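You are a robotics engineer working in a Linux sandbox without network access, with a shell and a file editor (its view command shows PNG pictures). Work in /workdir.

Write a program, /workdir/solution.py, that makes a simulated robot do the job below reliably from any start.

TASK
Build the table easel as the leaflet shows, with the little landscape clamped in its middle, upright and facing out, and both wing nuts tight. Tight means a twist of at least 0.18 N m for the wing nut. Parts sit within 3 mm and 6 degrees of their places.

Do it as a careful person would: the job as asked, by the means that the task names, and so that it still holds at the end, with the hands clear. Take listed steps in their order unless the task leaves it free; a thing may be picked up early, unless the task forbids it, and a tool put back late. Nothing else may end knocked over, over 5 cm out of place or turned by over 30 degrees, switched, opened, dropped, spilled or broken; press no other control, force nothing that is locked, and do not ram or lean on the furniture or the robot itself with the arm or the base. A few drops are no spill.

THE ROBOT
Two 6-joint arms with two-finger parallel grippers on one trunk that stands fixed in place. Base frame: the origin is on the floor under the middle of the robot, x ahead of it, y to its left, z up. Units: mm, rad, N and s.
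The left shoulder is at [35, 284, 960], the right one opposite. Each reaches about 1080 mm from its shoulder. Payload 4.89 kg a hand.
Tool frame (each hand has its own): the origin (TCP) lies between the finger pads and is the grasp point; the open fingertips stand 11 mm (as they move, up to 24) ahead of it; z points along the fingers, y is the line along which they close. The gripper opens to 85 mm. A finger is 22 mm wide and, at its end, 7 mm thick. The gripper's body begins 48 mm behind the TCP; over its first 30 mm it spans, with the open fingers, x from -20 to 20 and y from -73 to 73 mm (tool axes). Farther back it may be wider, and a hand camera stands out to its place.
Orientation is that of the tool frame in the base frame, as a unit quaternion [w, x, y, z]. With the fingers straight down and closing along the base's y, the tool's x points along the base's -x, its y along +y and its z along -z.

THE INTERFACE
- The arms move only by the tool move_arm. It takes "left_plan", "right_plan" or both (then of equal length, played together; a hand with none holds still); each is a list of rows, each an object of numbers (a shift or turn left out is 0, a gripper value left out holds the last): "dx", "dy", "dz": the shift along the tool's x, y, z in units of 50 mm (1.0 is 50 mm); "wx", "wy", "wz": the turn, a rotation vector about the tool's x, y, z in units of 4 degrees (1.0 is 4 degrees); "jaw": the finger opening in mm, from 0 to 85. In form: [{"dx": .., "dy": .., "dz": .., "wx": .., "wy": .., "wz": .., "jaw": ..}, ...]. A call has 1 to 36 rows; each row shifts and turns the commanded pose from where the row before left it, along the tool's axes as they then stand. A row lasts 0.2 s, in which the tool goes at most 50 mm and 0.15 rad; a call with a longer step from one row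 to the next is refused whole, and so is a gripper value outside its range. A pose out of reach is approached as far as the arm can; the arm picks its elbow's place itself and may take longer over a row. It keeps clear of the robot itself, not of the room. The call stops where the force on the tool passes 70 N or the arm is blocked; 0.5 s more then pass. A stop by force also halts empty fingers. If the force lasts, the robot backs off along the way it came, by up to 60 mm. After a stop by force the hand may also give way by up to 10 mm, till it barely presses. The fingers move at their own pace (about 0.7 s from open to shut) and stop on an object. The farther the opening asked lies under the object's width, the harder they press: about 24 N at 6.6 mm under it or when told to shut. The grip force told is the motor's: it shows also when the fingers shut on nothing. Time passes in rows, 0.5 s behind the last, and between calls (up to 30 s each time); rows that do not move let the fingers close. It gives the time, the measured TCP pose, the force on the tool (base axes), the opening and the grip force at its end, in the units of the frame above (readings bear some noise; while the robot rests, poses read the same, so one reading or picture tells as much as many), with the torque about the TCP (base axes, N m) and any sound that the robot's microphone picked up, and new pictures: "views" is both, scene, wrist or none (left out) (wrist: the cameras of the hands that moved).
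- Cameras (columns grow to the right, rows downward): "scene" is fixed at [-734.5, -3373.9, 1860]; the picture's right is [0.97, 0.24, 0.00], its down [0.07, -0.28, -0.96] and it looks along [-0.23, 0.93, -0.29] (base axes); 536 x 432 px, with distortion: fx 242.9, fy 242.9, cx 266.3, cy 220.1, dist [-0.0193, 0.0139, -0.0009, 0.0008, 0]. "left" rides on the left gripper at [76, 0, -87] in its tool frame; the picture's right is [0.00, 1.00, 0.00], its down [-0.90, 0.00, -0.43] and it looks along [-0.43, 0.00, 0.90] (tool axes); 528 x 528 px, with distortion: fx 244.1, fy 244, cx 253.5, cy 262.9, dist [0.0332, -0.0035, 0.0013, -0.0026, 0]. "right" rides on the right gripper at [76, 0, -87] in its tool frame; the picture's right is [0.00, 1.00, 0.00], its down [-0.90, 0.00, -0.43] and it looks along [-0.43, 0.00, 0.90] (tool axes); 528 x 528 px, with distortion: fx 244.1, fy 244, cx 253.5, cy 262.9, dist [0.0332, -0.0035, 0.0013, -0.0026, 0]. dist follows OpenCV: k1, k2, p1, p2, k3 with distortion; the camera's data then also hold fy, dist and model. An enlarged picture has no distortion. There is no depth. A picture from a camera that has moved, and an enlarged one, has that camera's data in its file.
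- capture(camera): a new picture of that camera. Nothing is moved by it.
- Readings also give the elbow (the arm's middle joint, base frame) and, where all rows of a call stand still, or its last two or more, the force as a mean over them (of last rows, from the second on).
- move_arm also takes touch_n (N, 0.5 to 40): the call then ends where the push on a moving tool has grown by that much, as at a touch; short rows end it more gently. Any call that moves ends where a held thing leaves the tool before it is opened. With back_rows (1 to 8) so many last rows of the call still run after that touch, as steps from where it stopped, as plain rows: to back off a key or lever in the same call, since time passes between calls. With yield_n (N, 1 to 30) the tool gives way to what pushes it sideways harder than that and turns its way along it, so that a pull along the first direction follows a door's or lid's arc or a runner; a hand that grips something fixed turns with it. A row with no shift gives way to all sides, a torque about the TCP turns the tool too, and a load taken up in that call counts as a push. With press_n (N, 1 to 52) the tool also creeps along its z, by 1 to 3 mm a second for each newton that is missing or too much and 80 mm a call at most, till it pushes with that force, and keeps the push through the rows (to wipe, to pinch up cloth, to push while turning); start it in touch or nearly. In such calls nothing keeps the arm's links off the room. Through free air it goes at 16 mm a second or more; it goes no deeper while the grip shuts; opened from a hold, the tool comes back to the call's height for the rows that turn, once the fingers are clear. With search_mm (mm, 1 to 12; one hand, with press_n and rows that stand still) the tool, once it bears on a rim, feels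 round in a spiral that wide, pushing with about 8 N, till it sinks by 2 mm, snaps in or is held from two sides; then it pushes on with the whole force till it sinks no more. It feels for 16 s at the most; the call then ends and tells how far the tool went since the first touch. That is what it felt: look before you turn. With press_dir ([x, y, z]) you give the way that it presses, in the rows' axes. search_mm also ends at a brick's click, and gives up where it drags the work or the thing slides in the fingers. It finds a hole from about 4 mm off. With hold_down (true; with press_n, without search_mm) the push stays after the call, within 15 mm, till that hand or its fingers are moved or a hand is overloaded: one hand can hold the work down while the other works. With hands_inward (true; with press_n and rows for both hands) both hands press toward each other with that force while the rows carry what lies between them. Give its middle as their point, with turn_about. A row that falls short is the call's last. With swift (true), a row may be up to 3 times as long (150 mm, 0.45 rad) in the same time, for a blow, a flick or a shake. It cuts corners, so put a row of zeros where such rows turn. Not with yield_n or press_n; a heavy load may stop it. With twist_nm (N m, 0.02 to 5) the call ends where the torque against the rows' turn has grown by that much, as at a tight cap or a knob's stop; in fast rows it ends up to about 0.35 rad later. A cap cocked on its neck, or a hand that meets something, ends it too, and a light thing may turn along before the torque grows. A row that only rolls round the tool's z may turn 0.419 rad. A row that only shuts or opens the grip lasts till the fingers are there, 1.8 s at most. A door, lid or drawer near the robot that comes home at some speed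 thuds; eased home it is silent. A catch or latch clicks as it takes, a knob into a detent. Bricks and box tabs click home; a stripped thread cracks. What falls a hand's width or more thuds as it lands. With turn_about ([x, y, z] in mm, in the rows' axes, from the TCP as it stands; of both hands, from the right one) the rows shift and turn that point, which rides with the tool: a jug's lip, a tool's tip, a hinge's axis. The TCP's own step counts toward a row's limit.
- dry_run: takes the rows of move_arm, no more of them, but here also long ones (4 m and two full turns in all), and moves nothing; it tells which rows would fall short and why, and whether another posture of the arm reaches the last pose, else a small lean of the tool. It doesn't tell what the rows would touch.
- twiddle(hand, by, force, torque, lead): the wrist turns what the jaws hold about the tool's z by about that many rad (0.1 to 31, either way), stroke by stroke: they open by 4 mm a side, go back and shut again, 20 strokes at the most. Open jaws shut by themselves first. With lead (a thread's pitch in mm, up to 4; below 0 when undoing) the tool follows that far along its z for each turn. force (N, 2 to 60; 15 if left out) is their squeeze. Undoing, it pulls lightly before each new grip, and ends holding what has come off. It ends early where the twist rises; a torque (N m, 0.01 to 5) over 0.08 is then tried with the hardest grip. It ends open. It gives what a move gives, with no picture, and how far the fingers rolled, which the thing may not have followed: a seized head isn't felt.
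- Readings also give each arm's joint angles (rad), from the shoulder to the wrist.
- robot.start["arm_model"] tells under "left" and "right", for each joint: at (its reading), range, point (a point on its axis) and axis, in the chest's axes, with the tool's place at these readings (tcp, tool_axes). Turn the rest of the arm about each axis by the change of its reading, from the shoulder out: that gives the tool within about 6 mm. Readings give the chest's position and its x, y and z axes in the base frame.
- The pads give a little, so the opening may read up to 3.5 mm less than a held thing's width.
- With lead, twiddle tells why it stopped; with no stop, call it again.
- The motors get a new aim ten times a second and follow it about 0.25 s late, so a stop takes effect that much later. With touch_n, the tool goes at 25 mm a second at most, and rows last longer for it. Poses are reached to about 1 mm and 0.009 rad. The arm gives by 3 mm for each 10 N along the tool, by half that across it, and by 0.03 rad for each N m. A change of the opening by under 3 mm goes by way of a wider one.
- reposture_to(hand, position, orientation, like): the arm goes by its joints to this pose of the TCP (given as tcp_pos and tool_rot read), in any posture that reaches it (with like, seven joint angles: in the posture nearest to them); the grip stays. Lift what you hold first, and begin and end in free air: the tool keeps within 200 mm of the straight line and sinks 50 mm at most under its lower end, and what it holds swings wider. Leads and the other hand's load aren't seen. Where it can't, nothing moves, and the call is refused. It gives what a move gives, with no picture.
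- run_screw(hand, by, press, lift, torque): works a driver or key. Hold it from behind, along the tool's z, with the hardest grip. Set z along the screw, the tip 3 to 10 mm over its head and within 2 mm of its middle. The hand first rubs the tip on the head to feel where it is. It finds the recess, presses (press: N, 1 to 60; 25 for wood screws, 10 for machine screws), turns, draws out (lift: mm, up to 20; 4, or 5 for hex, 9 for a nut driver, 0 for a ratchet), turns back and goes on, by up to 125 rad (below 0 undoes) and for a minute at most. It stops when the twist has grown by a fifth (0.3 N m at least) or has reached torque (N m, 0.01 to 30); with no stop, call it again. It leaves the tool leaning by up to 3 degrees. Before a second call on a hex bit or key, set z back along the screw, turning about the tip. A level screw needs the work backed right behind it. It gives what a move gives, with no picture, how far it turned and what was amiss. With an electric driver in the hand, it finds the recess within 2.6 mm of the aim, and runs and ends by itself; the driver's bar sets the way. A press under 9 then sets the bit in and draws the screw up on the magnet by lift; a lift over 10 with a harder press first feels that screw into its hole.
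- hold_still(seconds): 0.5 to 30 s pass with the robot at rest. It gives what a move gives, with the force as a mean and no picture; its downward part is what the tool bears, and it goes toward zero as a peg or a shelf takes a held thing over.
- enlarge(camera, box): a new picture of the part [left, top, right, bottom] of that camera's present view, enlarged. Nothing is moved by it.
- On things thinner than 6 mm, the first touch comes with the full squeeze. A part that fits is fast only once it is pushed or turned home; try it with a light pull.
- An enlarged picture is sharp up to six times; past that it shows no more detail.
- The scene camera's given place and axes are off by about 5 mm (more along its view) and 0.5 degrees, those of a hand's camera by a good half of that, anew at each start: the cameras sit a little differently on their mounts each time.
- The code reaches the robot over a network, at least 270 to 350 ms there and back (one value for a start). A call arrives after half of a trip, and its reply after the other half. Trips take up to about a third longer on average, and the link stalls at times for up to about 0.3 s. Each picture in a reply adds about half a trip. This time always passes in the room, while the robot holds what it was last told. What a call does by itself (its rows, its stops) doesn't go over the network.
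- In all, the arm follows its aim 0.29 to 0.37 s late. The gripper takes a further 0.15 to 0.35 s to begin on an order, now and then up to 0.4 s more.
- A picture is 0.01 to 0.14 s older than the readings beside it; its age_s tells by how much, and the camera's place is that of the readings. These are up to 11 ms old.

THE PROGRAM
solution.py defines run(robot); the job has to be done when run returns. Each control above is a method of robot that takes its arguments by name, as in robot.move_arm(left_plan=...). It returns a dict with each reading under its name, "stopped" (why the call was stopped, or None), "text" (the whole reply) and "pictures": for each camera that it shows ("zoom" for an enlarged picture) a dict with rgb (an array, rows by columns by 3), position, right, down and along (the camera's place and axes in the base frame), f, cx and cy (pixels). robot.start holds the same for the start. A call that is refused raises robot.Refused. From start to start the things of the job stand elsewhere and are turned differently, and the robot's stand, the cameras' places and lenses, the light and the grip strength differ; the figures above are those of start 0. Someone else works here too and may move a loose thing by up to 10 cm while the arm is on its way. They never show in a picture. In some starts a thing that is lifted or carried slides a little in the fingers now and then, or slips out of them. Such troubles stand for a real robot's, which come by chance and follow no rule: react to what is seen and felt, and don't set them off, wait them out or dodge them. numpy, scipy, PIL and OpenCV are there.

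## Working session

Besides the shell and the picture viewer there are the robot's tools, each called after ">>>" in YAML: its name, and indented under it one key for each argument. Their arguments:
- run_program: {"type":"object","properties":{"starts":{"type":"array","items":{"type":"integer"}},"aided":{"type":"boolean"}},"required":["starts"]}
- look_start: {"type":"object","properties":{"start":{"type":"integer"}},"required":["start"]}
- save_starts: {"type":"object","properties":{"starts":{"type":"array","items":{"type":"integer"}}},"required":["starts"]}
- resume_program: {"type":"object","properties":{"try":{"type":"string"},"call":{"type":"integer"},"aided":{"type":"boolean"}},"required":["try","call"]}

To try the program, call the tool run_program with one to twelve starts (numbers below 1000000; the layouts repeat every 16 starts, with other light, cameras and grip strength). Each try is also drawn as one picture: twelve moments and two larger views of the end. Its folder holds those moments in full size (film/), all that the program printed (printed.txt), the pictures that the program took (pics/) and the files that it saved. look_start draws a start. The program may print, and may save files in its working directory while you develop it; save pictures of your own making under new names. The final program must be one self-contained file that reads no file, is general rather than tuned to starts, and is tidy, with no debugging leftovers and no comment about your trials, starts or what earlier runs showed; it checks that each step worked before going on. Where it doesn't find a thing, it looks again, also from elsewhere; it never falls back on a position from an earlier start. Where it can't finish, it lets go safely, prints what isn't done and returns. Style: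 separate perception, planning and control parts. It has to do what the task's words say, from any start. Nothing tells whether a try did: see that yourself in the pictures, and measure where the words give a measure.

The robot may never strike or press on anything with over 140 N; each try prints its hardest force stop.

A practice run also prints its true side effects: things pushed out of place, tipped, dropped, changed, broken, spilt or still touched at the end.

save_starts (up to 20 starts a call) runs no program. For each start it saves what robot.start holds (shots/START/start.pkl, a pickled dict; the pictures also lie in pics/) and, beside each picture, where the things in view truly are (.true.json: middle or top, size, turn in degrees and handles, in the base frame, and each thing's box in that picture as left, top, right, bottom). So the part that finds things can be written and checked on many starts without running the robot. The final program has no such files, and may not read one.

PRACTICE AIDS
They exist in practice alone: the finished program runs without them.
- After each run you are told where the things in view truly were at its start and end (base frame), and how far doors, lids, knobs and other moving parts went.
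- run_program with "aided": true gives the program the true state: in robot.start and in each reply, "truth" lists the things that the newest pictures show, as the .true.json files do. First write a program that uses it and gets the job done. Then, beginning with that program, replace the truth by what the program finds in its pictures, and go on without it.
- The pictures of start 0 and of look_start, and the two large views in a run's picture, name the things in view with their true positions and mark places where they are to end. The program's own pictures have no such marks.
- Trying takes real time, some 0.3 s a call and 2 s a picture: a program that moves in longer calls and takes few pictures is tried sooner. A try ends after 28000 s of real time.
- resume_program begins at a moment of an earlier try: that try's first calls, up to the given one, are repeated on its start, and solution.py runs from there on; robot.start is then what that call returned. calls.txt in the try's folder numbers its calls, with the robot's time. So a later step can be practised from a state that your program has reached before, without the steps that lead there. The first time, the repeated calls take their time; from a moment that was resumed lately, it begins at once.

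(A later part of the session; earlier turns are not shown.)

```bash
cd /workdir; ls; wc -l src/*.py dev/*.py; cat src/a_geometry.py src/b_kit.py
```

```text
data
dev
pics
runs
shots
solution.py
src
start0
truth_tab.py
   181 src/a_geometry.py
   162 src/b_kit.py
   243 src/c_vision.py
   205 src/d_detect.py
   182 src/d_scene.py
   226 src/e_planning.py
   165 src/f_grips.py
   108 src/g_control.py
    77 dev/base.py
    12 dev/d1.py
    23 dev/d2.py
    15 dev/d3.py
    27 dev/d4.py
    13 dev/e1.py
    26 dev/e2.py
    20 dev/e3.py
    21 dev/e4.py
    41 dev/e5.py
    40 dev/kin0.py
    22 dev/lib.py
    65 dev/m2.py
    59 dev/m2lib.py
    23 dev/m3.py
    17 dev/m4.py
    19 dev/measure.py
    16 dev/mont.py
    22 dev/ortho_dbg.py
    41 dev/p1.py
    63 dev/shapes_dev.py
  2134 total
import collections
import functools
import itertools
import math

import cv2
import numpy as np
from scipy import ndimage
from scipy.spatial import ConvexHull, cKDTree
from scipy.spatial.transform import Rotation

# ======================================================================================
# Geometry. Poses are 4 x 4 matrices, lengths are in mm, angles in degrees unless noted.
# ======================================================================================

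UP = np.array([0.0, 0.0, 1.0])
DEG = math.pi / 180


def shift(x=0.0, y=0.0, z=0.0):
    pose = np.eye(4)
    pose[:3, 3] = x, y, z
    return pose


def raised(pose, height):
    return shift(z=height) @ pose


def twist_pose(twist):
    """Pose from a shift (mm) and a rotation vector (rad)."""
    pose = shift(*twist[:3])
    pose[:3, :3] = cv2.Rodrigues(np.asarray(twist[3:], float))[0]
    return pose


def pose_twist(pose):
    return np.r_[pose[:3, 3], Rotation.from_matrix(pose[:3, :3]).as_rotvec()]


def turn(axis, degrees):
    twist = np.zeros(6)
    twist[3 + "xyz".index(axis)] = degrees * DEG
    return twist_pose(twist)


def inv(pose):
    out = np.eye(4)
    out[:3, :3] = pose[:3, :3].T
    out[:3, 3] = -out[:3, :3] @ pose[:3, 3]
    return out


def apply(pose, points):
    return np.asarray(points, float) @ pose[:3, :3].T + pose[:3, 3]


def pose_from_axes(axes, origin):
    """Pose with these (slightly rounded) x, y and z axes."""
    u, _, vt = np.linalg.svd(np.array(axes, float).T)
    pose = shift(*origin)
    pose[:3, :3] = u @ vt
    return pose


def unit(v):
    return v / np.maximum(np.linalg.norm(v, axis=-1, keepdims=True), 1e-9)


def heading(pose):
    return math.atan2(pose[1, 0], pose[0, 0]) / DEG


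def lean(pose):
    """Angle between the pose's z axis and the vertical."""
    return math.acos(np.clip(pose[2, 2], -1, 1)) / DEG


def pose_slant(tool):
    """Angle between the fingers and straight down."""
    return 180 - lean(tool)


def first(pair):
    return pair[0]


def gap_between(a, b):
    """Distance and angle between two poses."""
    twist = pose_twist(inv(a) @ b)
    return np.linalg.norm(twist[:3]), np.linalg.norm(twist[3:]) / DEG


def box_corners(xs, ys, zs):
    return np.array(list(itertools.product(xs, ys, zs)), float)


def circle(centre, radius, count=16):
    a = (np.arange(count) + 0.5) * 2 * math.pi / count
    return np.c_[np.cos(a), np.sin(a), 0 * a] * radius + centre


class Solid:
    """A convex body, as the planes n . x + d <= 0."""

    def __init__(self, corners):
        self.corners = np.asarray(corners, float)
        self.planes = np.unique(ConvexHull(self.corners).equations.round(6), axis=0)

    def clearance(self, points):
        """A lower bound of each point's distance; below zero inside."""
        return (points @ self.planes[:, :3].T + self.planes[:, 3]).max(axis=-1)

    def hides(self, points, eye, margin):
        """Which lines of sight pass through the body, grown by the margin."""
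        at_point = points @ self.planes[:, :3].T + self.planes[:, 3] - margin
        at_eye = self.planes[:, :3] @ eye + self.planes[:, 3] - margin
        with np.errstate(divide="ignore", invalid="ignore"):
            crossing = at_point / (at_point - at_eye)
        enter = np.where(at_point > 0, np.where(at_eye > 0, 2.0, crossing), 0.0).max(axis=1)
        leave = np.where((at_point <= 0) & (at_eye > 0), crossing, 1.0).min(axis=1)
        return enter < leave


class Shape:
    """A thing's convex solids, and the edges and round outlines that show in pictures."""

    def __init__(self, spacing=3.0):
        self.spacing = spacing
        self.solids, self.rods = [], []
        self.points, self.tangents = np.zeros((0, 3)), np.zeros((0, 3))
        self.weights = np.zeros(0)
        self.corners = self.low = self.high = None

    def solid(self, corners):
        self.solids.append(Solid(corners))
        self.corners = np.vstack([solid.corners for solid in self.solids])
        self.low, self.high = self.corners.min(axis=0), self.corners.max(axis=0)

    def line(self, a, b, weight=1.0, spacing=None):
        a, b = np.array(a, float), np.array(b, float)
        count = max(1, round(np.linalg.norm(b - a) / (spacing or self.spacing)))
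        along = (np.arange(count)[:, None] + 1) / (count + 1)
        self.points = np.vstack([self.points, a + along * (b - a)])
        self.tangents = np.vstack([self.tangents, np.tile(unit(b - a), (count, 1))])
        self.weights = np.r_[self.weights, np.full(count, weight)]

    def loop(self, corners, weight=1.0, spacing=None):
        for a, b in zip(corners, np.roll(corners, -1, axis=0)):
            self.line(a, b, weight, spacing)

    def tube(self, first, second, weight=1.0):
        """The edges of a prism or frustum between two like polygons."""
        self.loop(first, weight)
        self.loop(second, weight)
        for a, b in zip(first, second):
            self.line(a, b, weight)

    def rod(self, a, b, radius, count):
        """The outline of a cylinder, which depends on where it is seen from."""
        a, b = np.array(a, float), np.array(b, float)
        along = (np.arange(count)[:, None] + 0.5) / count
        self.rods.append((a + along * (b - a), unit(b - a), radius))

    def outline(self, eye):
        """Edge points, tangents and weights that the shape itself leaves in view."""
        points, tangents, weights = [self.points], [self.tangents], [self.weights]
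        for centres, axis, radius in self.rods:
            side = unit(np.cross(axis, centres - eye)) * radius
            points += [centres + side, centres - side]
            tangents.append(np.tile(axis, (2 * len(centres), 1)))
            weights.append(np.ones(2 * len(centres)))
        points, tangents, weights = map(np.concatenate, (points, tangents, weights))
        seen = ~self.hides(points, eye, -0.3)
        return points[seen], tangents[seen], weights[seen]

    def hides(self, points, eye, margin):
        hidden = np.zeros(len(points), bool)
        for solid in self.solids:
            hidden |= solid.hides(points, eye, margin)
        return hidden


# ======================================================================================
# The kit. Each part's frame has x along its length, y to the easel's back, z up and its
# origin under its middle. Seats are the parts' places in the frame of the base.
# ======================================================================================

POST_X = 55.0            # mortises, holes and studs lie this far from the middle
BASE_TOP = 42.0
MORTISE_FLOOR = 6.0
SHOULDER = 245.0         # heights along an upright, from its foot
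STUD_TIP = 267.0
PIN_TOP = 55.5
LEDGE_HOLE_Y, LEDGE_TOP, GROOVE_FLOOR = 8.5, 30.0, 16.0
LIP = (-26.4, -19.8)
CLAMP_HOLE_Y, CLAMP_GROOVE, CLAMP_TOP = 10.5, 7.0, 24.0
CANVAS_Y, CANVAS_TOP, HOLDER_FLOOR = -19.6, 130.0, 6.0
RAIL_TOP = 14.0
HUB = 15.0
WINGSPAN = 39.0
THREAD_PITCH = 1.0


def rectangle(x, y, z, length, width):
    return np.array([[x + i * length / 2, y + j * width / 2, z] for i, j in ((-1, -1), (1, -1), (1, 1), (-1, 1))])


def section(profile, x):
    return np.array([[x, y, z] for y, z in profile], float)


def block_shape(length, width, height, spacing=3.0):
    shape = Shape(spacing)
    low, high = rectangle(0, 0, 0.3, length, width), rectangle(0, 0, height, length, width)
    shape.tube(low, high)
    shape.solid(np.vstack([low, high]))
    return shape


def base_shape():
    shape = Shape()
    profile = [(-89.8, 1.0), (-89.8, 16.2), (-35.6, 41.6), (35.6, 41.6), (89.8, 16.2), (89.8, 1.0)]
    for side in (-1, 1):
        inner, outer = section(profile, side * 78.3), section(profile, side * 103.9)
        shape.solid(np.vstack([inner, outer]))
        shape.loop(inner)
        shape.loop(outer)
        for corner in (0, 1, 4, 5):
            shape.line(inner[corner], outer[corner])
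        shape.loop(rectangle(side * POST_X, 0, BASE_TOP, 20.6, 14.5), spacing=1.5)
        for z in (1.0, BASE_TOP):
            shape.line((-78, side * 20, z), (78, side * 20, z))
    shape.solid(box_corners((-78.3, 78.3), (-20, 20), (1.0, BASE_TOP)))
    return shape


def upright_shape():
    shape = Shape(4.0)
    foot, neck = rectangle(0, 0, 0, 20, 13.9), rectangle(0, 0, SHOULDER - 8.2, 20, 13.9)
    top = rectangle(0, 0, SHOULDER - 0.2, 14.5, 8.7)
    shape.loop(foot, spacing=1.2)
    shape.loop(top, spacing=1.2)
    for low, middle, high in zip(foot, neck, top):
        shape.line(low, middle)
        shape.line(middle, high, spacing=1.2)
    shape.solid(np.vstack([foot, neck, top]))
    shape.rod((0, 0, SHOULDER + 1), (0, 0, STUD_TIP - 1.5), 2.85, 14)
    shape.loop(circle((0, 0, STUD_TIP - 0.3), 2.4, 12))
    shape.solid(np.vstack([circle((0, 0, z), 2.7, 8) for z in (SHOULDER, STUD_TIP - 0.5)]))
    for side in (-1, 1):
        shape.rod((side * 10.5, 0, PIN_TOP - 3), (side * 15, 0, PIN_TOP - 3), 2.95, 5)
    return shape


def grooved_shape(length, height, groove, floor, hole_y):
    """A bar with two holes and a groove, which opens upward if its floor is the higher half's."""
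    shape = Shape()
    rim, back = (height, 0.5) if floor > height / 2 else (0.5, height)
    front, rear = groove
    profile = [(-26.4, back), (-26.4, rim), (front, rim), (front, floor),
               (rear, floor), (rear, rim), (26.4, rim), (26.4, back)]
    ends = (-length / 2, length / 2)
    shape.tube(section(profile, ends[0]), section(profile, ends[1]))
    for ys, z in (((-26.4, front), rim), ((-26.4, 26.4), floor), ((rear, 26.4), rim)):
        shape.solid(box_corners(ends, ys, (back, z)))
    for side, z in itertools.product((-1, 1), (0.5, height)):
        shape.loop(rectangle(side * POST_X, hole_y, z, 21.4, 15.0), spacing=1.5)
    return shape


def rail_shape():
    shape = block_shape(149.7, 23.8, RAIL_TOP)
    for side, z in itertools.product((-1, 1), (0.3, RAIL_TOP)):
        shape.loop(circle((side * POST_X, 0, z), 4.2))
    return shape


def nut_shape():
    shape = Shape(1.5)
    shape.solid(np.vstack([circle((0, 0, z), 7.45) for z in (0.5, 10.8)]))
    shape.rod((0, 0, 1), (0, 0, 10), 7.45, 5)
    for z, radius, count in ((0.7, 7.45, 20), (10.8, 7.2, 20), (10.8, 3.45, 12)):
        shape.loop(circle((0, 0, z), radius, count))
    wing = [(7.2, 4.2), (12.0, 5.7), (19.4, 13.0), (17.6, 18.9), (12.1, 18.9), (4.9, 10.8)]
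    for side in (-1, 1):
        faces = [np.array([[side * x, y, z] for x, z in wing]) for y in (-1.6, 1.6)]
        shape.solid(np.vstack(faces))
        for face, k in itertools.product(faces, range(5)):
            shape.line(face[k], face[k + 1])
        for k in (2, 3, 4):
            shape.line(faces[0][k], faces[1][k])
    return shape


def holder_shape():
    shape = Shape()
    for side in (-1, 1):
        low, high = (rectangle(0, side * 17.5, z, 90, 17) for z in (0.5, 20))
        shape.tube(low, high)
        shape.solid(np.vstack([low, high]))
    return shape


def leaflet_shape():
    shape = Shape(8.0)
    profile = [(-96, 0), (0, 265), (96, 0)]
    left, right = section(profile, -210), section(profile, 210)
    shape.solid(np.vstack([left, right]))
    shape.loop([left[0], right[0], right[1], left[1]])
    return shape


SHAPES = {
    "base": base_shape(),
    "upright": upright_shape(),
    "ledge": grooved_shape(199.8, LEDGE_TOP, (LIP[1], -2.4), GROOVE_FLOOR, LEDGE_HOLE_Y),
    "canvas": block_shape(179.4, 15.9, CANVAS_TOP - 0.5),
    "clamp": grooved_shape(149.8, CLAMP_TOP, (-18.5, 0.3), CLAMP_GROOVE, CLAMP_HOLE_Y),
    "rail": rail_shape(),
    "nut": nut_shape(),
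    "holder": holder_shape(),
    "leaflet": leaflet_shape(),
}

LEDGE_Z = MORTISE_FLOOR + PIN_TOP
CANVAS_Z = LEDGE_Z + GROOVE_FLOOR
RAIL_Z = MORTISE_FLOOR + SHOULDER
STUD_Z = MORTISE_FLOOR + STUD_TIP
SEATS = {
    "upright": [shift(side * POST_X, 0, MORTISE_FLOOR) for side in (-1, 1)],
    "ledge": [shift(0, -LEDGE_HOLE_Y, LEDGE_Z)],
    "canvas": [shift(0, CANVAS_Y, CANVAS_Z)],
    "clamp": [shift(0, -CLAMP_HOLE_Y, CANVAS_Z + CANVAS_TOP - CLAMP_GROOVE)],
    "rail": [shift(0, 0, RAIL_Z)],
    "nut": [shift(side * POST_X, 0, RAIL_Z + RAIL_TOP) for side in (-1, 1)],
}

# How each thing may rest on the table, about a point under its middle.
RESTS = {kind: [np.eye(4)] for kind in SHAPES}
RESTS["upright"] = [shift(0, SHOULDER / 2, 7) @ turn("x", 90)]
RESTS["canvas"] = [shift(z=HOLDER_FLOOR)]
ONE_SIDED = ("upright", "ledge", "canvas", "clamp")
```

```bash
cd /workdir; cat src/c_vision.py
```

```text
# ======================================================================================
# Perception, part 1: pictures, and fitting a shape's edges to them.
# ======================================================================================

def fingertip_reach(opening):
    """How far the fingertips stand ahead of the TCP; they swing forward as they shut."""
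    swing = math.asin(opening / 114.3 - 0.087)
    return 11.0 + 53.5 * (math.cos(swing) - math.cos(41 * DEG))


def gripper_shape(opening):
    """What of the gripper can come between its own camera and the work, in the tool frame."""
    shape = Shape()
    tip, pad = fingertip_reach(opening), opening / 2
    shape.solid(box_corners((-20, 20), (-36, 36), (-100, -48)))
    for side in (-1, 1):
        shape.solid(np.vstack([box_corners((-11, 11), (side * pad, side * (pad + 7)), (tip,)),
                               box_corners((-11, 11), (side * pad, side * (pad + 14)), (tip - 8, tip - 38))]))
        shape.solid(np.vstack([box_corners((-19, 19), (side * pad, side * (pad + 30)), (tip - 36,)),
                               box_corners((-19, 19), (side * 6, side * 72), (-80,))]))
    return shape


class Mount:
    """Where a hand's camera sits: as the robot gives it, and the correction found for it."""

    def __init__(self, tool, picture):
        self.given = inv(tool) @ self.given_pose(picture)
        self.correction = np.eye(4)
        self.lens = picture
        self.table_colour = None

    @staticmethod
    def given_pose(picture):
        return pose_from_axes([picture["right"], picture["down"], picture["along"]], picture["position"])

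    @property
    def camera(self):
        return self.given @ self.correction


def project(lens, local):
    """Pixels of points given in the camera's frame."""
    depth = np.maximum(local[..., 2], 1.0)
    x, y = local[..., 0] / depth, local[..., 1] / depth
    if "dist" in lens:
        k1, k2, p1, p2, k3 = lens["dist"]
        r2 = np.minimum(x * x + y * y, 4.0)
        gain = 1 + r2 * (k1 + r2 * (k2 + r2 * k3))
        x, y = (x * gain + 2 * p1 * x * y + p2 * (r2 + 2 * x * x),
                y * gain + p1 * (r2 + 2 * y * y) + 2 * p2 * x * y)
    return np.stack([lens["f"] * x + lens["cx"], lens.get("fy", lens["f"]) * y + lens["cy"]], axis=-1)


def sample(image, pixels):
    pixels = pixels.astype(np.float32)
    return cv2.remap(image, pixels[..., 0], pixels[..., 1], cv2.INTER_LINEAR, borderMode=cv2.BORDER_REPLICATE)


class View:
    """A hand camera's picture, with its place and its colour gradients."""

    def __init__(self, picture, mount, opening):
        self.lens, self.mount = picture, mount
        self.tool = Mount.given_pose(picture) @ inv(mount.given)
        self.gripper = gripper_shape(opening)
        self.lab = cv2.cvtColor(np.asarray(picture["rgb"], np.float32) / 255, cv2.COLOR_RGB2LAB)
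        smooth = cv2.GaussianBlur(self.lab, (0, 0), 0.8)
        self.gx = cv2.Sobel(smooth, cv2.CV_32F, 1, 0, scale=1 / 8)
        self.gy = cv2.Sobel(smooth, cv2.CV_32F, 0, 1, scale=1 / 8)

    @property
    def pose(self):
        return self.tool @ self.mount.camera

    @property
    def eye(self):
        return self.pose[:3, 3]

    def chroma(self):
        logs = np.log(cv2.GaussianBlur(np.float32(self.lens["rgb"]), (0, 0), 0.6) + 8)
        return logs[..., ::2] - logs[..., 1:2]

    def clear(self):
        """A mask of the pixels that the gripper leaves free."""
        mask = np.pad(1 - self.covered([(self.gripper, self.tool)])[1:-1, 1:-1], 1)
        return cv2.erode(mask, np.ones((7, 7)))

    def covered(self, blockers):
        """A mask of the pixels that show these (shape, pose) pairs."""
        mask = np.zeros(self.lab.shape[:2], np.float32)
        for shape, pose in blockers:
            for solid in shape.solids:
                corners = np.clip(self.pixels(apply(pose, solid.corners)), -2e4, 2e4)
                cv2.fillConvexPoly(mask, cv2.convexHull(np.rint(corners).astype(np.int32)), 1)
        return mask

    def pixels(self, points):
        return project(self.lens, apply(inv(self.pose), points))

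    def shows(self, points, blockers=()):
        """Which points lie in the picture, clear of the gripper and of the (shape, pose) blockers."""
        local = apply(inv(self.pose), points)
        pixels = project(self.lens, local)
        height, width = self.lab.shape[:2]
        seen = (local[:, 2] > 20) & (pixels > 4).all(axis=1) & (pixels < (width - 5, height - 5)).all(axis=1)
        for shape, pose, margin in [(self.gripper, self.tool, 1.0)] + [(s, p, -0.3) for s, p in blockers]:
            back = inv(pose)
            seen[seen] = ~shape.hides(apply(back, points[seen]), apply(back, self.eye), margin)
        return seen


class Edges:
    """A shape's visible edge points in one view, and how edge-like the picture is across each."""

    CONTRAST = 1.5

    def __init__(self, shape, pose, view, blockers=()):
        self.view = view
        points, tangents, weights = shape.outline(apply(inv(pose), view.eye))
        seen = view.shows(apply(pose, points), blockers)
        points, tangents, weights = points[seen], tangents[seen], weights[seen]
        pixels = view.pixels(apply(pose, points))
        along = view.pixels(apply(pose, points + 0.1 * tangents)) - pixels
        self.points, self.pixels = points, pixels
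        self.normals = unit(along)[:, ::-1] * (1, -1)
        self.weights = weights * self.distinct(tangents)
        steps = [view.pixels(apply(pose, points + 0.1 * axis)) - pixels for axis in np.eye(3)]
        self.pull = np.stack([(step * self.normals).sum(axis=1) / 0.1 for step in steps], axis=1)
        self.slopes = np.c_[self.pull, np.cross(points, self.pull)]

    def distinct(self, tangents):
        """Less weight for edges that nearly fall together in the picture, as they blur each other."""
        weights = np.ones(len(self.points))
        if len(weights) > 1:
            a, b = cKDTree(self.pixels).query_pairs(9, output_type="ndarray").T
            across = np.abs(((self.pixels[a] - self.pixels[b]) * self.normals[a]).sum(axis=1))
            apart = np.linalg.norm(np.cross(self.points[a] - self.points[b], tangents[a]), axis=1)
            close = (np.abs((self.normals[a] * self.normals[b]).sum(axis=1)) > 0.95) & (across < 3) & (apart > 1.2)
            weights[a[close]] = weights[b[close]] = 0.3
        return weights

    def strength(self, reach):
        """Gradient across the edge, less that along it, from -reach to reach pixels off each point."""
        offsets = np.arange(-reach, reach + 1)
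        spots = self.pixels[:, None] + offsets[:, None] * self.normals[:, None]
        tangent = (self.normals[:, ::-1] * (1, -1))[:, None]
        gx, gy = (sum(sample(g, spots + k * tangent) for k in (-1.5, 0, 1.5)) / 3
                  for g in (self.view.gx, self.view.gy))
        nx, ny = self.normals[:, 0, None, None], self.normals[:, 1, None, None]
        across = np.linalg.norm(gx * nx + gy * ny, axis=2)
        return np.maximum(across - np.linalg.norm(gy * nx - gx * ny, axis=2), 0)

    def peaks(self, reach):
        """Offsets (pixels) and scores (0 to 1) of the sharp edges across each point."""
        strength = self.strength(reach + 3)
        far_before, before, middle, after, far_after = (
            strength[:, 3 + k:strength.shape[1] - 3 + k] for k in (-3, -1, 0, 1, 3))
        height = np.maximum(middle - 0.8 * np.minimum(far_before, far_after), 0)
        scores = np.where((middle >= before) & (middle > after), height / (height + self.CONTRAST), 0)
        fine = 0.5 * (before - after) / np.minimum(before + after - 2 * middle, -1e-6)
        return np.arange(-reach, reach + 1) + np.clip(fine, -0.5, 0.5), scores

    def match(self, spread):
        """For each point the offset of the likeliest edge within about the spread, and its score."""
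        offsets, scores = self.peaks(math.ceil(2 * spread))
        best = (scores * np.exp(-0.5 * (offsets / spread) ** 2)).argmax(axis=1)
        rows = np.arange(len(best))
        return offsets[rows, best], scores[rows, best]


def visible_edges(shape, pose, views, blockers):
    edges = [Edges(shape, pose, view, blockers) for view in views]
    return [e for e in edges if len(e.points)]


def search_pose(shape, pose, views, freedom, blockers):
    """Coarse step: of many poses drawn from the freedom, the one with most edges under the outline."""
    random = np.random.default_rng(0)
    tables = []
    for edges in visible_edges(shape, pose, views, blockers):
        slopes = edges.slopes @ freedom
        spread = np.linalg.norm(slopes, axis=1)
        reach = int(np.clip(3 * np.percentile(spread, 80), 4, 120))
        tables.append((slopes, edges.peaks(reach)[1], edges.weights, reach, np.median(spread)))
    best = np.zeros((1, freedom.shape[1]))
    for scatter in (1.2, 0.4, 0.15):
        draws = np.repeat(best, 2400 // len(best), axis=0)
        draws = np.vstack([best, draws + scatter * random.normal(size=draws.shape)])
        total = np.zeros(len(draws))
        for slopes, scores, weights, reach, spread in tables:
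            width = max(1.0, 0.15 * scatter * spread)
            bump = -0.3 * (np.arange(-math.ceil(2 * width), math.ceil(2 * width) + 1) / width) ** 2
            wide = np.maximum(ndimage.grey_dilation(scores, structure=0.5 * bump[None]), 0)
            columns = np.clip(np.rint(draws @ slopes.T).astype(int) + reach, 0, 2 * reach)
            total += wide[np.arange(len(wide)), columns] @ weights
        total *= 1 - 0.006 * (draws ** 2).sum(axis=1)
        best = draws[np.argsort(-total)[:24]]
    return best[0]


def robust_weights(offsets, scores, edges, spread):
    return edges.weights * scores ** 2 / (1 + (2 * offsets / spread) ** 2) ** 2


def fit_pose(shape, guess, views, freedom, blockers=(), search=True):
    """The pose near the guess at which the shape's edges lie on those of the pictures.

    The columns of freedom are the twists (in the shape's frame) by which the guess may be off.
    """
    amount = search_pose(shape, guess, views, freedom, blockers) if search else np.zeros(freedom.shape[1])
    for spread in (4.0, 3.0, 2.0, 1.5, 1.2):
        matrix, vector = np.eye(len(amount)), -amount
        for edges in visible_edges(shape, guess @ twist_pose(freedom @ amount), views, blockers):
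            offsets, scores = edges.match(spread)
            slopes = edges.slopes @ freedom
            weighted = slopes.T * robust_weights(offsets, scores, edges, spread)
            matrix, vector = matrix + weighted @ slopes, vector + weighted @ offsets
        amount = amount + np.linalg.solve(matrix, vector)
    return guess @ twist_pose(freedom @ amount)


def agreement(shape, pose, views, blockers=()):
    """The share of the outline that lies on an edge, in the direction where it is least."""
    total, found = 1e-3 * np.eye(2), np.zeros((2, 2))
    for edges in visible_edges(shape, pose, views, blockers):
        offsets, scores = edges.match(1.5)
        hit = np.clip(scores / 0.3, 0, 1) * (np.abs(offsets) < 1.8)
        total = total + (edges.normals.T * edges.weights) @ edges.normals
        found = found + (edges.normals.T * edges.weights * hit) @ edges.normals
    return np.linalg.eigvals(np.linalg.solve(total + 2 * np.eye(2), found)).real.min()


def freedom_in(frame, shifts, turns):
    """Freedom for fit_pose: shifts (mm) and turns (degrees) along the axes of a frame on the shape."""
    axes, origin = frame[:3, :3].T, frame[:3, 3]
    columns = [np.r_[axis, 0, 0, 0] * size for axis, size in zip(axes, shifts) if size]
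    columns += [np.r_[np.cross(origin, axis), axis] * size * DEG for axis, size in zip(axes, turns) if size]
    return np.array(columns).T
```

```bash
cd /workdir; cat src/d_detect.py
```

```text
# ======================================================================================
# Perception, part 2: finding things on the table, and calibrating a camera on them.
# ======================================================================================

def ramp(value, low, high):
    return np.clip((value - low) / (high - low), 0, 1)


def hues(view):
    """How much redder and how much bluer than the table each pixel is, as logarithms."""
    return cv2.split(view.chroma - view.mount.table_colour)


def brassy(view):
    red, blue = hues(view)
    return ramp(blue + 1.5 * np.maximum(red - 0.05, 0), -0.15, -0.5) * ramp(red, -0.3, -0.2)


def papery(view):
    red, blue = hues(view)
    return ramp(blue - red, 0.18, 0.32) * ramp(red, -0.45, -0.35) * ramp(view.lab[..., 0], 25, 40)


def painted(view):
    """The blues and greens of the landscape, which neither wood nor bare canvas has."""
    return ramp(hues(view)[0], -0.3, -0.42)


def vivid(view):
    """Colours far from the line on which those of paper and of all woods lie."""
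    red, blue = hues(view)
    along = np.clip(0.6 * red - 0.8 * blue, -0.35, 0.25)
    return ramp(np.hypot(red - 0.6 * along, blue + 0.8 * along), 0.15, 0.3)


class Ground:
    """A square grid over the table, onto which pictures are laid at a chosen height."""

    def __init__(self, centre, radius, cell=2.5):
        self.cell = cell
        steps = np.arange(-radius, radius, cell)
        self.xy = np.stack(np.meshgrid(steps, steps), axis=-1) + centre[:2]

    def level(self, z):
        return np.dstack([self.xy, np.full(self.xy.shape[:2], z)])

    def laid(self, view, z, image):
        """An image of the view as it falls on the level z, and how well each cell is seen."""
        local = apply(inv(view.pose), self.level(z))
        pixels = project(view.lens, local)
        steepness = np.maximum(view.eye[2] - z, 0) / np.linalg.norm(local, axis=2)
        return sample(image, pixels), sample(view.clear, pixels) * (local[..., 2] > 20) * steepness ** 3

    def fused(self, views, z, images, blockers=()):
        """The mean of the views' images on a level, leaving out what the blockers hide."""
        total, weights = 0.0, 0.03
        for view, image in zip(views, images):
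            values, weight = self.laid(view, z, image)
            weight = weight * (1 - self.laid(view, z, view.covered(blockers))[0])
            total, weights = total + weight * values, weights + weight
        return np.float32(total / weights)

    def edge_field(self, views, z):
        """How edge-like the views find each cell on a level: a complex number at twice the edge's angle."""
        total, weights = 0.0, 0.1
        for view in views:
            lab, weight = self.laid(view, z, view.lab)
            slope = cv2.Sobel(lab, cv2.CV_32F, 1, 0, scale=1 / 8) + 1j * cv2.Sobel(lab, cv2.CV_32F, 0, 1, scale=1 / 8)
            field = -(slope ** 2).sum(axis=2)
            total, weights = total + weight * field / (np.abs(field) + 9.0), weights + weight
        return ndimage.gaussian_filter(np.complex64(total / weights), 0.6)

    def mean_under(self, image, offsets, yaw):
        """For each cell, the image's mean over these offsets (mm) from it, turned by the yaw."""
        cells = np.rint(apply(turn("z", yaw), offsets)[:, :2] / self.cell).astype(int)
        pad, size = np.abs(cells).max(), len(image)
        padded, total = np.pad(image, pad), np.zeros_like(image)
        for column, row in cells + pad:
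            total += padded[row:row + size, column:column + size]
        return total / len(cells)

    def best_places(self, score_at, yaws, z, count):
        """The poses at the highest local maxima of a score over cells and yaws."""
        best, best_yaw = np.zeros(self.xy.shape[:2], np.float32), np.zeros(self.xy.shape[:2])
        for yaw in yaws:
            score = score_at(yaw)
            best_yaw[score > best] = yaw
            best = np.maximum(best, score)
        tops = np.argwhere((best >= ndimage.maximum_filter(best, round(60 / self.cell))) & (best > 0))
        tops = [tuple(top) for top in tops[np.argsort(-best[tuple(tops.T)])[:count]]]
        return [shift(*self.xy[top], z) @ turn("z", best_yaw[top]) for top in tops]


def table_height(views, centre):
    """The level on which two views agree best."""
    ground = Ground(centre, 350, 3.0)
    levels = np.arange(450.0, min(view.eye[2] for view in views) - 200, 4.0)
    scores = []
    for z in levels:
        (a, seen_a), (b, seen_b) = (ground.laid(view, z, view.lab) for view in views)
        a, b = (np.tanh((lab - cv2.GaussianBlur(lab, (0, 0), 2.0)) / 1.5) for lab in (a, b))
        both = cv2.erode(np.float32(np.minimum(seen_a, seen_b) > 0.2), np.ones((9, 9)))[..., None]
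        scores.append((a * b * both).sum() / math.sqrt((a * a * both).sum() * (b * b * both).sum() + 1e5))
    return levels[np.argmax(scores)]


def outline_places(shape, rest, yaws, views, ground, table, count):
    """Places on the table where the top edges of a shape, resting so, lie on edges of the views."""
    points, tangents = apply(rest, shape.points), shape.tangents @ rest[:3, :3].T
    top = points[:, 2].max()
    sides = []
    for axis in (0, 1):
        edge = points[(points[:, 2] > top - 3.0) & (np.abs(tangents[:, axis]) > 0.9)]
        edge = edge[np.unique(np.rint(edge[:, :2] / np.roll((7.0, 2.0), axis)), axis=0, return_index=True)[1]]
        sides += [(1 - 2 * axis, edge[side * edge[:, 1 - axis] > 0]) for side in (-1, 1)]
    field = ground.edge_field(views, table + top)

    def score_at(yaw):
        along = np.float32((field * np.complex64(np.exp(-2j * yaw * DEG))).real)
        return math.prod(ground.mean_under(np.maximum(sign * along, 0), edge, yaw) + 0.02 for sign, edge in sides)

    return ground.best_places(score_at, yaws, table, count)


def patch_places(image, inside, outsides, yaws, ground, table, count):
    """Places on the table where an image is high on the inside points and low on each group outside."""
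    def score_at(yaw):
        around = [ground.mean_under(image, points, yaw) for points in outsides]
        return ground.mean_under(image, inside, yaw) - np.max(around, axis=0) - 0.05

    return ground.best_places(score_at, yaws, table, count)


def nut_places(views, ground, table, count, blockers):
    image = ground.fused(views, table + 9, map(brassy, views), blockers)
    inside = np.vstack([circle((0, 0, 0), 5, 8), box_corners((-15, -12, -9, 9, 12, 15), (0,), (0,))])
    outsides = [box_corners((-4, 0, 4), (-10.5, 10.5), (0,)), circle((0, 0, 0), 28, 12)]
    return patch_places(image, inside, outsides, range(0, 180, 15), ground, table, count)


def leaflet_places(views, ground, table, count, blockers):
    image = ground.fused(views, table, map(papery, views), blockers)
    along = np.linspace(-200, 200, 21)
    front = box_corners(along, (-106,), (0,))
    outsides = [np.vstack([front[::2], box_corners((-240, -222, 222, 240), (-90, -80), (0,))]), front]
    inside = box_corners(along, (-88, -62), (0,))
    return patch_places(image, inside, outsides, range(0, 360, 3), ground, table, count)


def table_colour(views, centre, table):
    """The commonest chroma on the table around a point."""
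    laid = [Ground(centre, 200, 5.0).laid(view, table, view.chroma) for view in views]
    return np.median(np.vstack([chroma[weight > 0.05] for chroma, weight in laid]), axis=0)


def vivid_patches(views, ground, table, blockers):
    """Points of the table that large things of vivid colours stand on or hide: other people's things."""
    coloured = np.uint8(ground.fused(views, table + 20, map(vivid, views), blockers) > 0.4)
    labels, count = ndimage.label(cv2.dilate(coloured, np.ones((round(28 / ground.cell),) * 2)))
    mask = np.zeros_like(coloured)
    for label in range(1, count + 1):
        cells = np.argwhere((labels == label) & (coloured > 0))[:, ::-1]
        if len(cells) * ground.cell ** 2 > 2500:
            cv2.fillConvexPoly(mask, cv2.convexHull(np.int32(cells)), 1)
    return ground.xy[mask > 0]


def colour_share(test, pose, points, views, blockers):
    """How much of a colour the views show at these points of a thing, or None if they hardly show them."""
    total = weights = 0.0
    for view in views:
        spots = apply(pose, points)
        pixels = view.pixels(spots[view.shows(spots, blockers)])
        if len(pixels) > 2:
            breadth = np.linalg.svd(pixels - pixels.mean(axis=0), compute_uv=False).min()
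            total, weights = total + breadth * sample(test(view), pixels[None]).mean(), weights + breadth
    return total / weights if weights > 0.02 * np.linalg.norm(np.ptp(points, axis=0)) else None


def calibrate(mount, shape, pose, views, freedom, blockers=()):
    """Correct a camera's mount so that all its views show the shape at one pose. Returns that pose."""
    spread = np.r_[np.full(3, 4.0), np.full(3, 0.3 * DEG)]
    loose = freedom_in(np.eye(4), (5, 5, 5), (0.4, 0.4, 0.8))
    seen_at = [fit_pose(shape, pose, [view], loose, blockers) for view in views]
    size = 6 + freedom.shape[1]
    for reach in (2.0, 3.0, 2.5, 2.0, 1.5):
        matrix, vector = np.eye(size), np.r_[-pose_twist(mount.correction) / spread, np.zeros(size - 6)]
        for view, own in zip(views, seen_at):
            for edges in visible_edges(shape, own, [view], blockers):
                offsets, scores = edges.match(reach)
                found = edges.pixels + offsets[:, None] * edges.normals
                misses = ((found - view.pixels(apply(pose, edges.points))) * edges.normals).sum(axis=1)
                local = inv(view.pose) @ pose
                pull = edges.pull @ local[:3, :3].T
                slopes = np.c_[-np.c_[pull, np.cross(apply(local, edges.points), pull)] * spread,
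                               edges.slopes @ freedom]
                weighted = slopes.T * robust_weights(offsets, scores, edges, reach) * 0.05
                matrix, vector = matrix + weighted @ slopes, vector + weighted @ misses
        step = np.linalg.solve(matrix, vector)
        mount.correction = mount.correction @ twist_pose(step[:6] * spread)
        pose = pose @ twist_pose(freedom @ step[6:])
        seen_at = [pose] * len(views)
    return pose
```

```bash
cd /workdir; cat src/d_scene.py
```

```text
# ======================================================================================
# Perception, part 3: what is known of the things on the table.
# ======================================================================================

class Thing:
    """A part or other thing; its pose is None while it is lost or in a hand."""

    def __init__(self, kind):
        self.kind, self.shape = kind, SHAPES[kind]
        self.pose = None
        self.seat = None

    @property
    def corners(self):
        return apply(self.pose, self.shape.corners)

    @property
    def middle(self):
        return (self.corners.min(axis=0) + self.corners.max(axis=0)) / 2


def upright_frame(shape, pose):
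    """In the shape's frame: a frame under its middle with the axes of the robot's base."""
    corners = apply(pose, shape.corners)
    return inv(pose) @ shift(*corners.mean(axis=0)[:2], corners[:, 2].min())


def sliding(shape, pose, distance, angle, height=0.0):
    """The freedom of a thing that may have slid and turned on the table."""
    return freedom_in(upright_frame(shape, pose), (distance, distance, height), (0, 0, angle))


def best_views(shape, pose, views, blockers, count=4):
    """The views that show most of a shape, largest."""
    def worth(view):
        edges = Edges(shape, pose, view, blockers)
        return np.linalg.norm(edges.pull, axis=1).sum()
    return sorted(views, key=worth, reverse=True)[:count] if len(views) > count else views


class Scene:
    """The table, the things on it, and the room that they leave."""

    CLUTTER_HEIGHT = 115.0
    LIKE = 0.62
    MARKS = {"upright": (brassy, 0.25, box_corners((-1, 1), (-1, 1), (250, 256, 262))),
             "nut": (brassy, 0.25, np.vstack([circle((0, 0, 10.8), 5.5, 6), box_corners((-13, 13), (0,), (12, 15))])),
             "canvas": (painted, 0.25, box_corners((-60, -20, 20, 60), (-8.2,), (40, 70, 100))),
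             "leaflet": (papery, 0.7, np.array([(x, 0.362 * z - 97, z) for x in range(-190, 200, 38)
                                                for z in (15, 90, 165, 240)]))}

    def __init__(self, headroom):
        self.headroom = headroom
        self.table = None
        self.clutter = self.patch = None
        self.holder_empty = False
        kinds = "base canvas holder leaflet ledge clamp rail upright upright nut nut".split()
        self.things = [Thing(kind) for kind in kinds]
        self.base, self.canvas, self.holder, self.leaflet = self.things[:4]

    def of_kind(self, kind):
        return [thing for thing in self.things if thing.kind == kind]

    def placed(self, but=()):
        return [thing for thing in self.things if thing.pose is not None and thing not in but]

    def easel(self):
        return [self.base] + [thing for thing in self.things if thing.seat is not None]

    def blockers(self, *but):
        return [(thing.shape, thing.pose) for thing in self.placed(but)]

    def gaps(self, spheres, ignore=()):
        """Each sphere's clearance. Until the table is surveyed, all under the headroom counts as taken."""
        points = spheres[..., :3].reshape(-1, 3)
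        gaps = points[:, 2] - (self.table if self.clutter is not None else self.headroom)
        if "table" in ignore:
            gaps += 1000
        for thing in self.placed(ignore):
            local = apply(inv(thing.pose), points)
            near = (np.maximum(thing.shape.low - local, local - thing.shape.high) < 90).all(axis=1)
            for solid in thing.shape.solids if near.any() else ():
                gaps[near] = np.minimum(gaps[near], solid.clearance(local[near]))
            if thing is self.leaflet:
                gaps = np.minimum(gaps, 110 - local[:, 1])
        if self.clutter is not None:
            above = points[:, 2] - self.table - self.CLUTTER_HEIGHT
            low = above < 90
            beside = self.clutter.query(points[low, :2], distance_upper_bound=90)[0]
            gaps[low] = np.minimum(gaps[low], np.hypot(np.maximum(above[low], 0), beside) - 2)
        return gaps.reshape(spheres.shape[:-1]) - spheres[..., 3]

    def rest_of(self, thing):
        """Of the ways in which a thing may rest on the bare table, the one nearest to its pose."""
        rest = max(RESTS[thing.kind], key=lambda rest: rest[2, :3] @ thing.pose[2, :3])
        return raised(rest, -HOLDER_FLOOR) if thing is self.canvas else rest

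    def mark_ground(self):
        """Note the patch of the table that the things have shown to be there."""
        corners = np.vstack([thing.corners for thing in self.placed([self.leaflet])])[:, :2]
        self.patch = ConvexHull(corners).equations

    def supports(self, thing, pose):
        return (apply(pose, thing.shape.corners)[:, :2] @ self.patch[:, :2].T + self.patch[:, 2] < 8).all()

    def spots(self):
        """Points of the patch with the most room around them, some way apart."""
        points = Ground(self.base.middle, 450, 15.0).level(self.table + 10).reshape(-1, 3)
        rooms = np.minimum(self.gaps(np.c_[points, 0 * points[:, 0]], ["table"]),
                           20 - (points[:, :2] @ self.patch[:, :2].T + self.patch[:, 2]).max(axis=1))
        spots = []
        for k in np.argsort(-rooms):
            if rooms[k] > 30 and len(spots) < 10 and all(np.linalg.norm(points[k] - spot) > 55 for spot in spots):
                spots.append(points[k])
        return spots

    def map_clutter(self, views):
        ground = Ground(self.base.middle, 640, 4.0)
        patches = vivid_patches(views, ground, self.table, self.blockers())
        self.clutter = cKDTree(np.vstack([patches, ground.xy[0, 0] - 1e4]))

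    def is_taken(self, thing, pose):
        """Whether the thing, at this pose, would lie in another."""
        points = apply(pose, thing.shape.points[::5] * 0.8 + thing.shape.corners.mean(axis=0) * 0.2)
        inside = np.zeros(len(points), bool)
        for other in self.placed([thing, self.holder]):
            for solid in other.shape.solids:
                inside |= solid.clearance(apply(inv(other.pose), points)) < 2.0
        return inside.mean() > 0.12

    def likeness(self, thing, pose, views):
        """How well the views bear out the thing at a pose, from 0 to 1: by its edges, and its colour if it tells."""
        blockers = self.blockers(thing)
        score = agreement(thing.shape, pose, best_views(thing.shape, pose, views, blockers), blockers)
        if thing is self.leaflet:
            score = min(1.0, 1.6 * score)
        if thing.kind in self.MARKS:
            test, full, points = self.MARKS[thing.kind]
            opaque = [(thing.shape, pose)] if thing in (self.canvas, self.leaflet) else []
            share = colour_share(test, pose, points, views, blockers + opaque)
            score *= 0.8 if share is None else 0.5 + 0.5 * ramp(share, 0.4 * full, full)
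        return score

    def places(self, thing, rest, views, centre, radius):
        blockers = self.blockers(thing)
        if thing is self.leaflet:
            return leaflet_places(views, Ground(centre, radius + 100, 4.0), self.table, 4, blockers)
        if thing.kind == "nut":
            return nut_places(views, Ground(centre, radius), self.table, 7, blockers)
        yaws = np.arange(0, 360 if thing.kind in ONE_SIDED else 180, 2.5)
        places = outline_places(thing.shape, rest, yaws, views, Ground(centre, radius), self.table, 3)
        return places + [place @ turn("z", 180) for place in places if thing.kind in ONE_SIDED]

    def candidates(self, thing, views, centre, radius):
        """Poses on the table at which the views may show a thing, as (likeness, pose), best first."""
        blockers, found = self.blockers(thing), []
        distance, angle = {"nut": (3, 8), "leaflet": (10, 1.5)}.get(thing.kind, (3, 1.5))
        for rest in RESTS[thing.kind]:
            for place in self.places(thing, rest, views, centre, radius):
                pose = place @ rest
                if not self.is_taken(thing, pose):
                    pose = fit_pose(thing.shape, pose, best_views(thing.shape, pose, views, blockers),
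                                    sliding(thing.shape, pose, distance, angle), blockers)
                    found.append((self.likeness(thing, pose, views), pose))
        return sorted(found, key=lambda pair: -pair[0])

    def find(self, things, views, centre, radius):
        """Look for the lost ones of these things. Returns those that are still lost."""
        for kind in dict.fromkeys(thing.kind for thing in things if thing.pose is None):
            lost = [thing for thing in things if thing.kind == kind and thing.pose is None]
            for likeness, pose in self.candidates(lost[0], views, centre, radius):
                if lost and likeness > self.LIKE and not self.is_taken(lost[0], pose):
                    self.put(lost.pop(0), pose)
        return [thing for thing in things if thing.pose is None]

    def put(self, thing, pose):
        """Note where a loose thing lies. The canvas's holder is under it until it is first taken out."""
        thing.pose = pose
        if thing is self.canvas and not self.holder_empty:
            self.holder.pose = raised(pose, -HOLDER_FLOOR)
```

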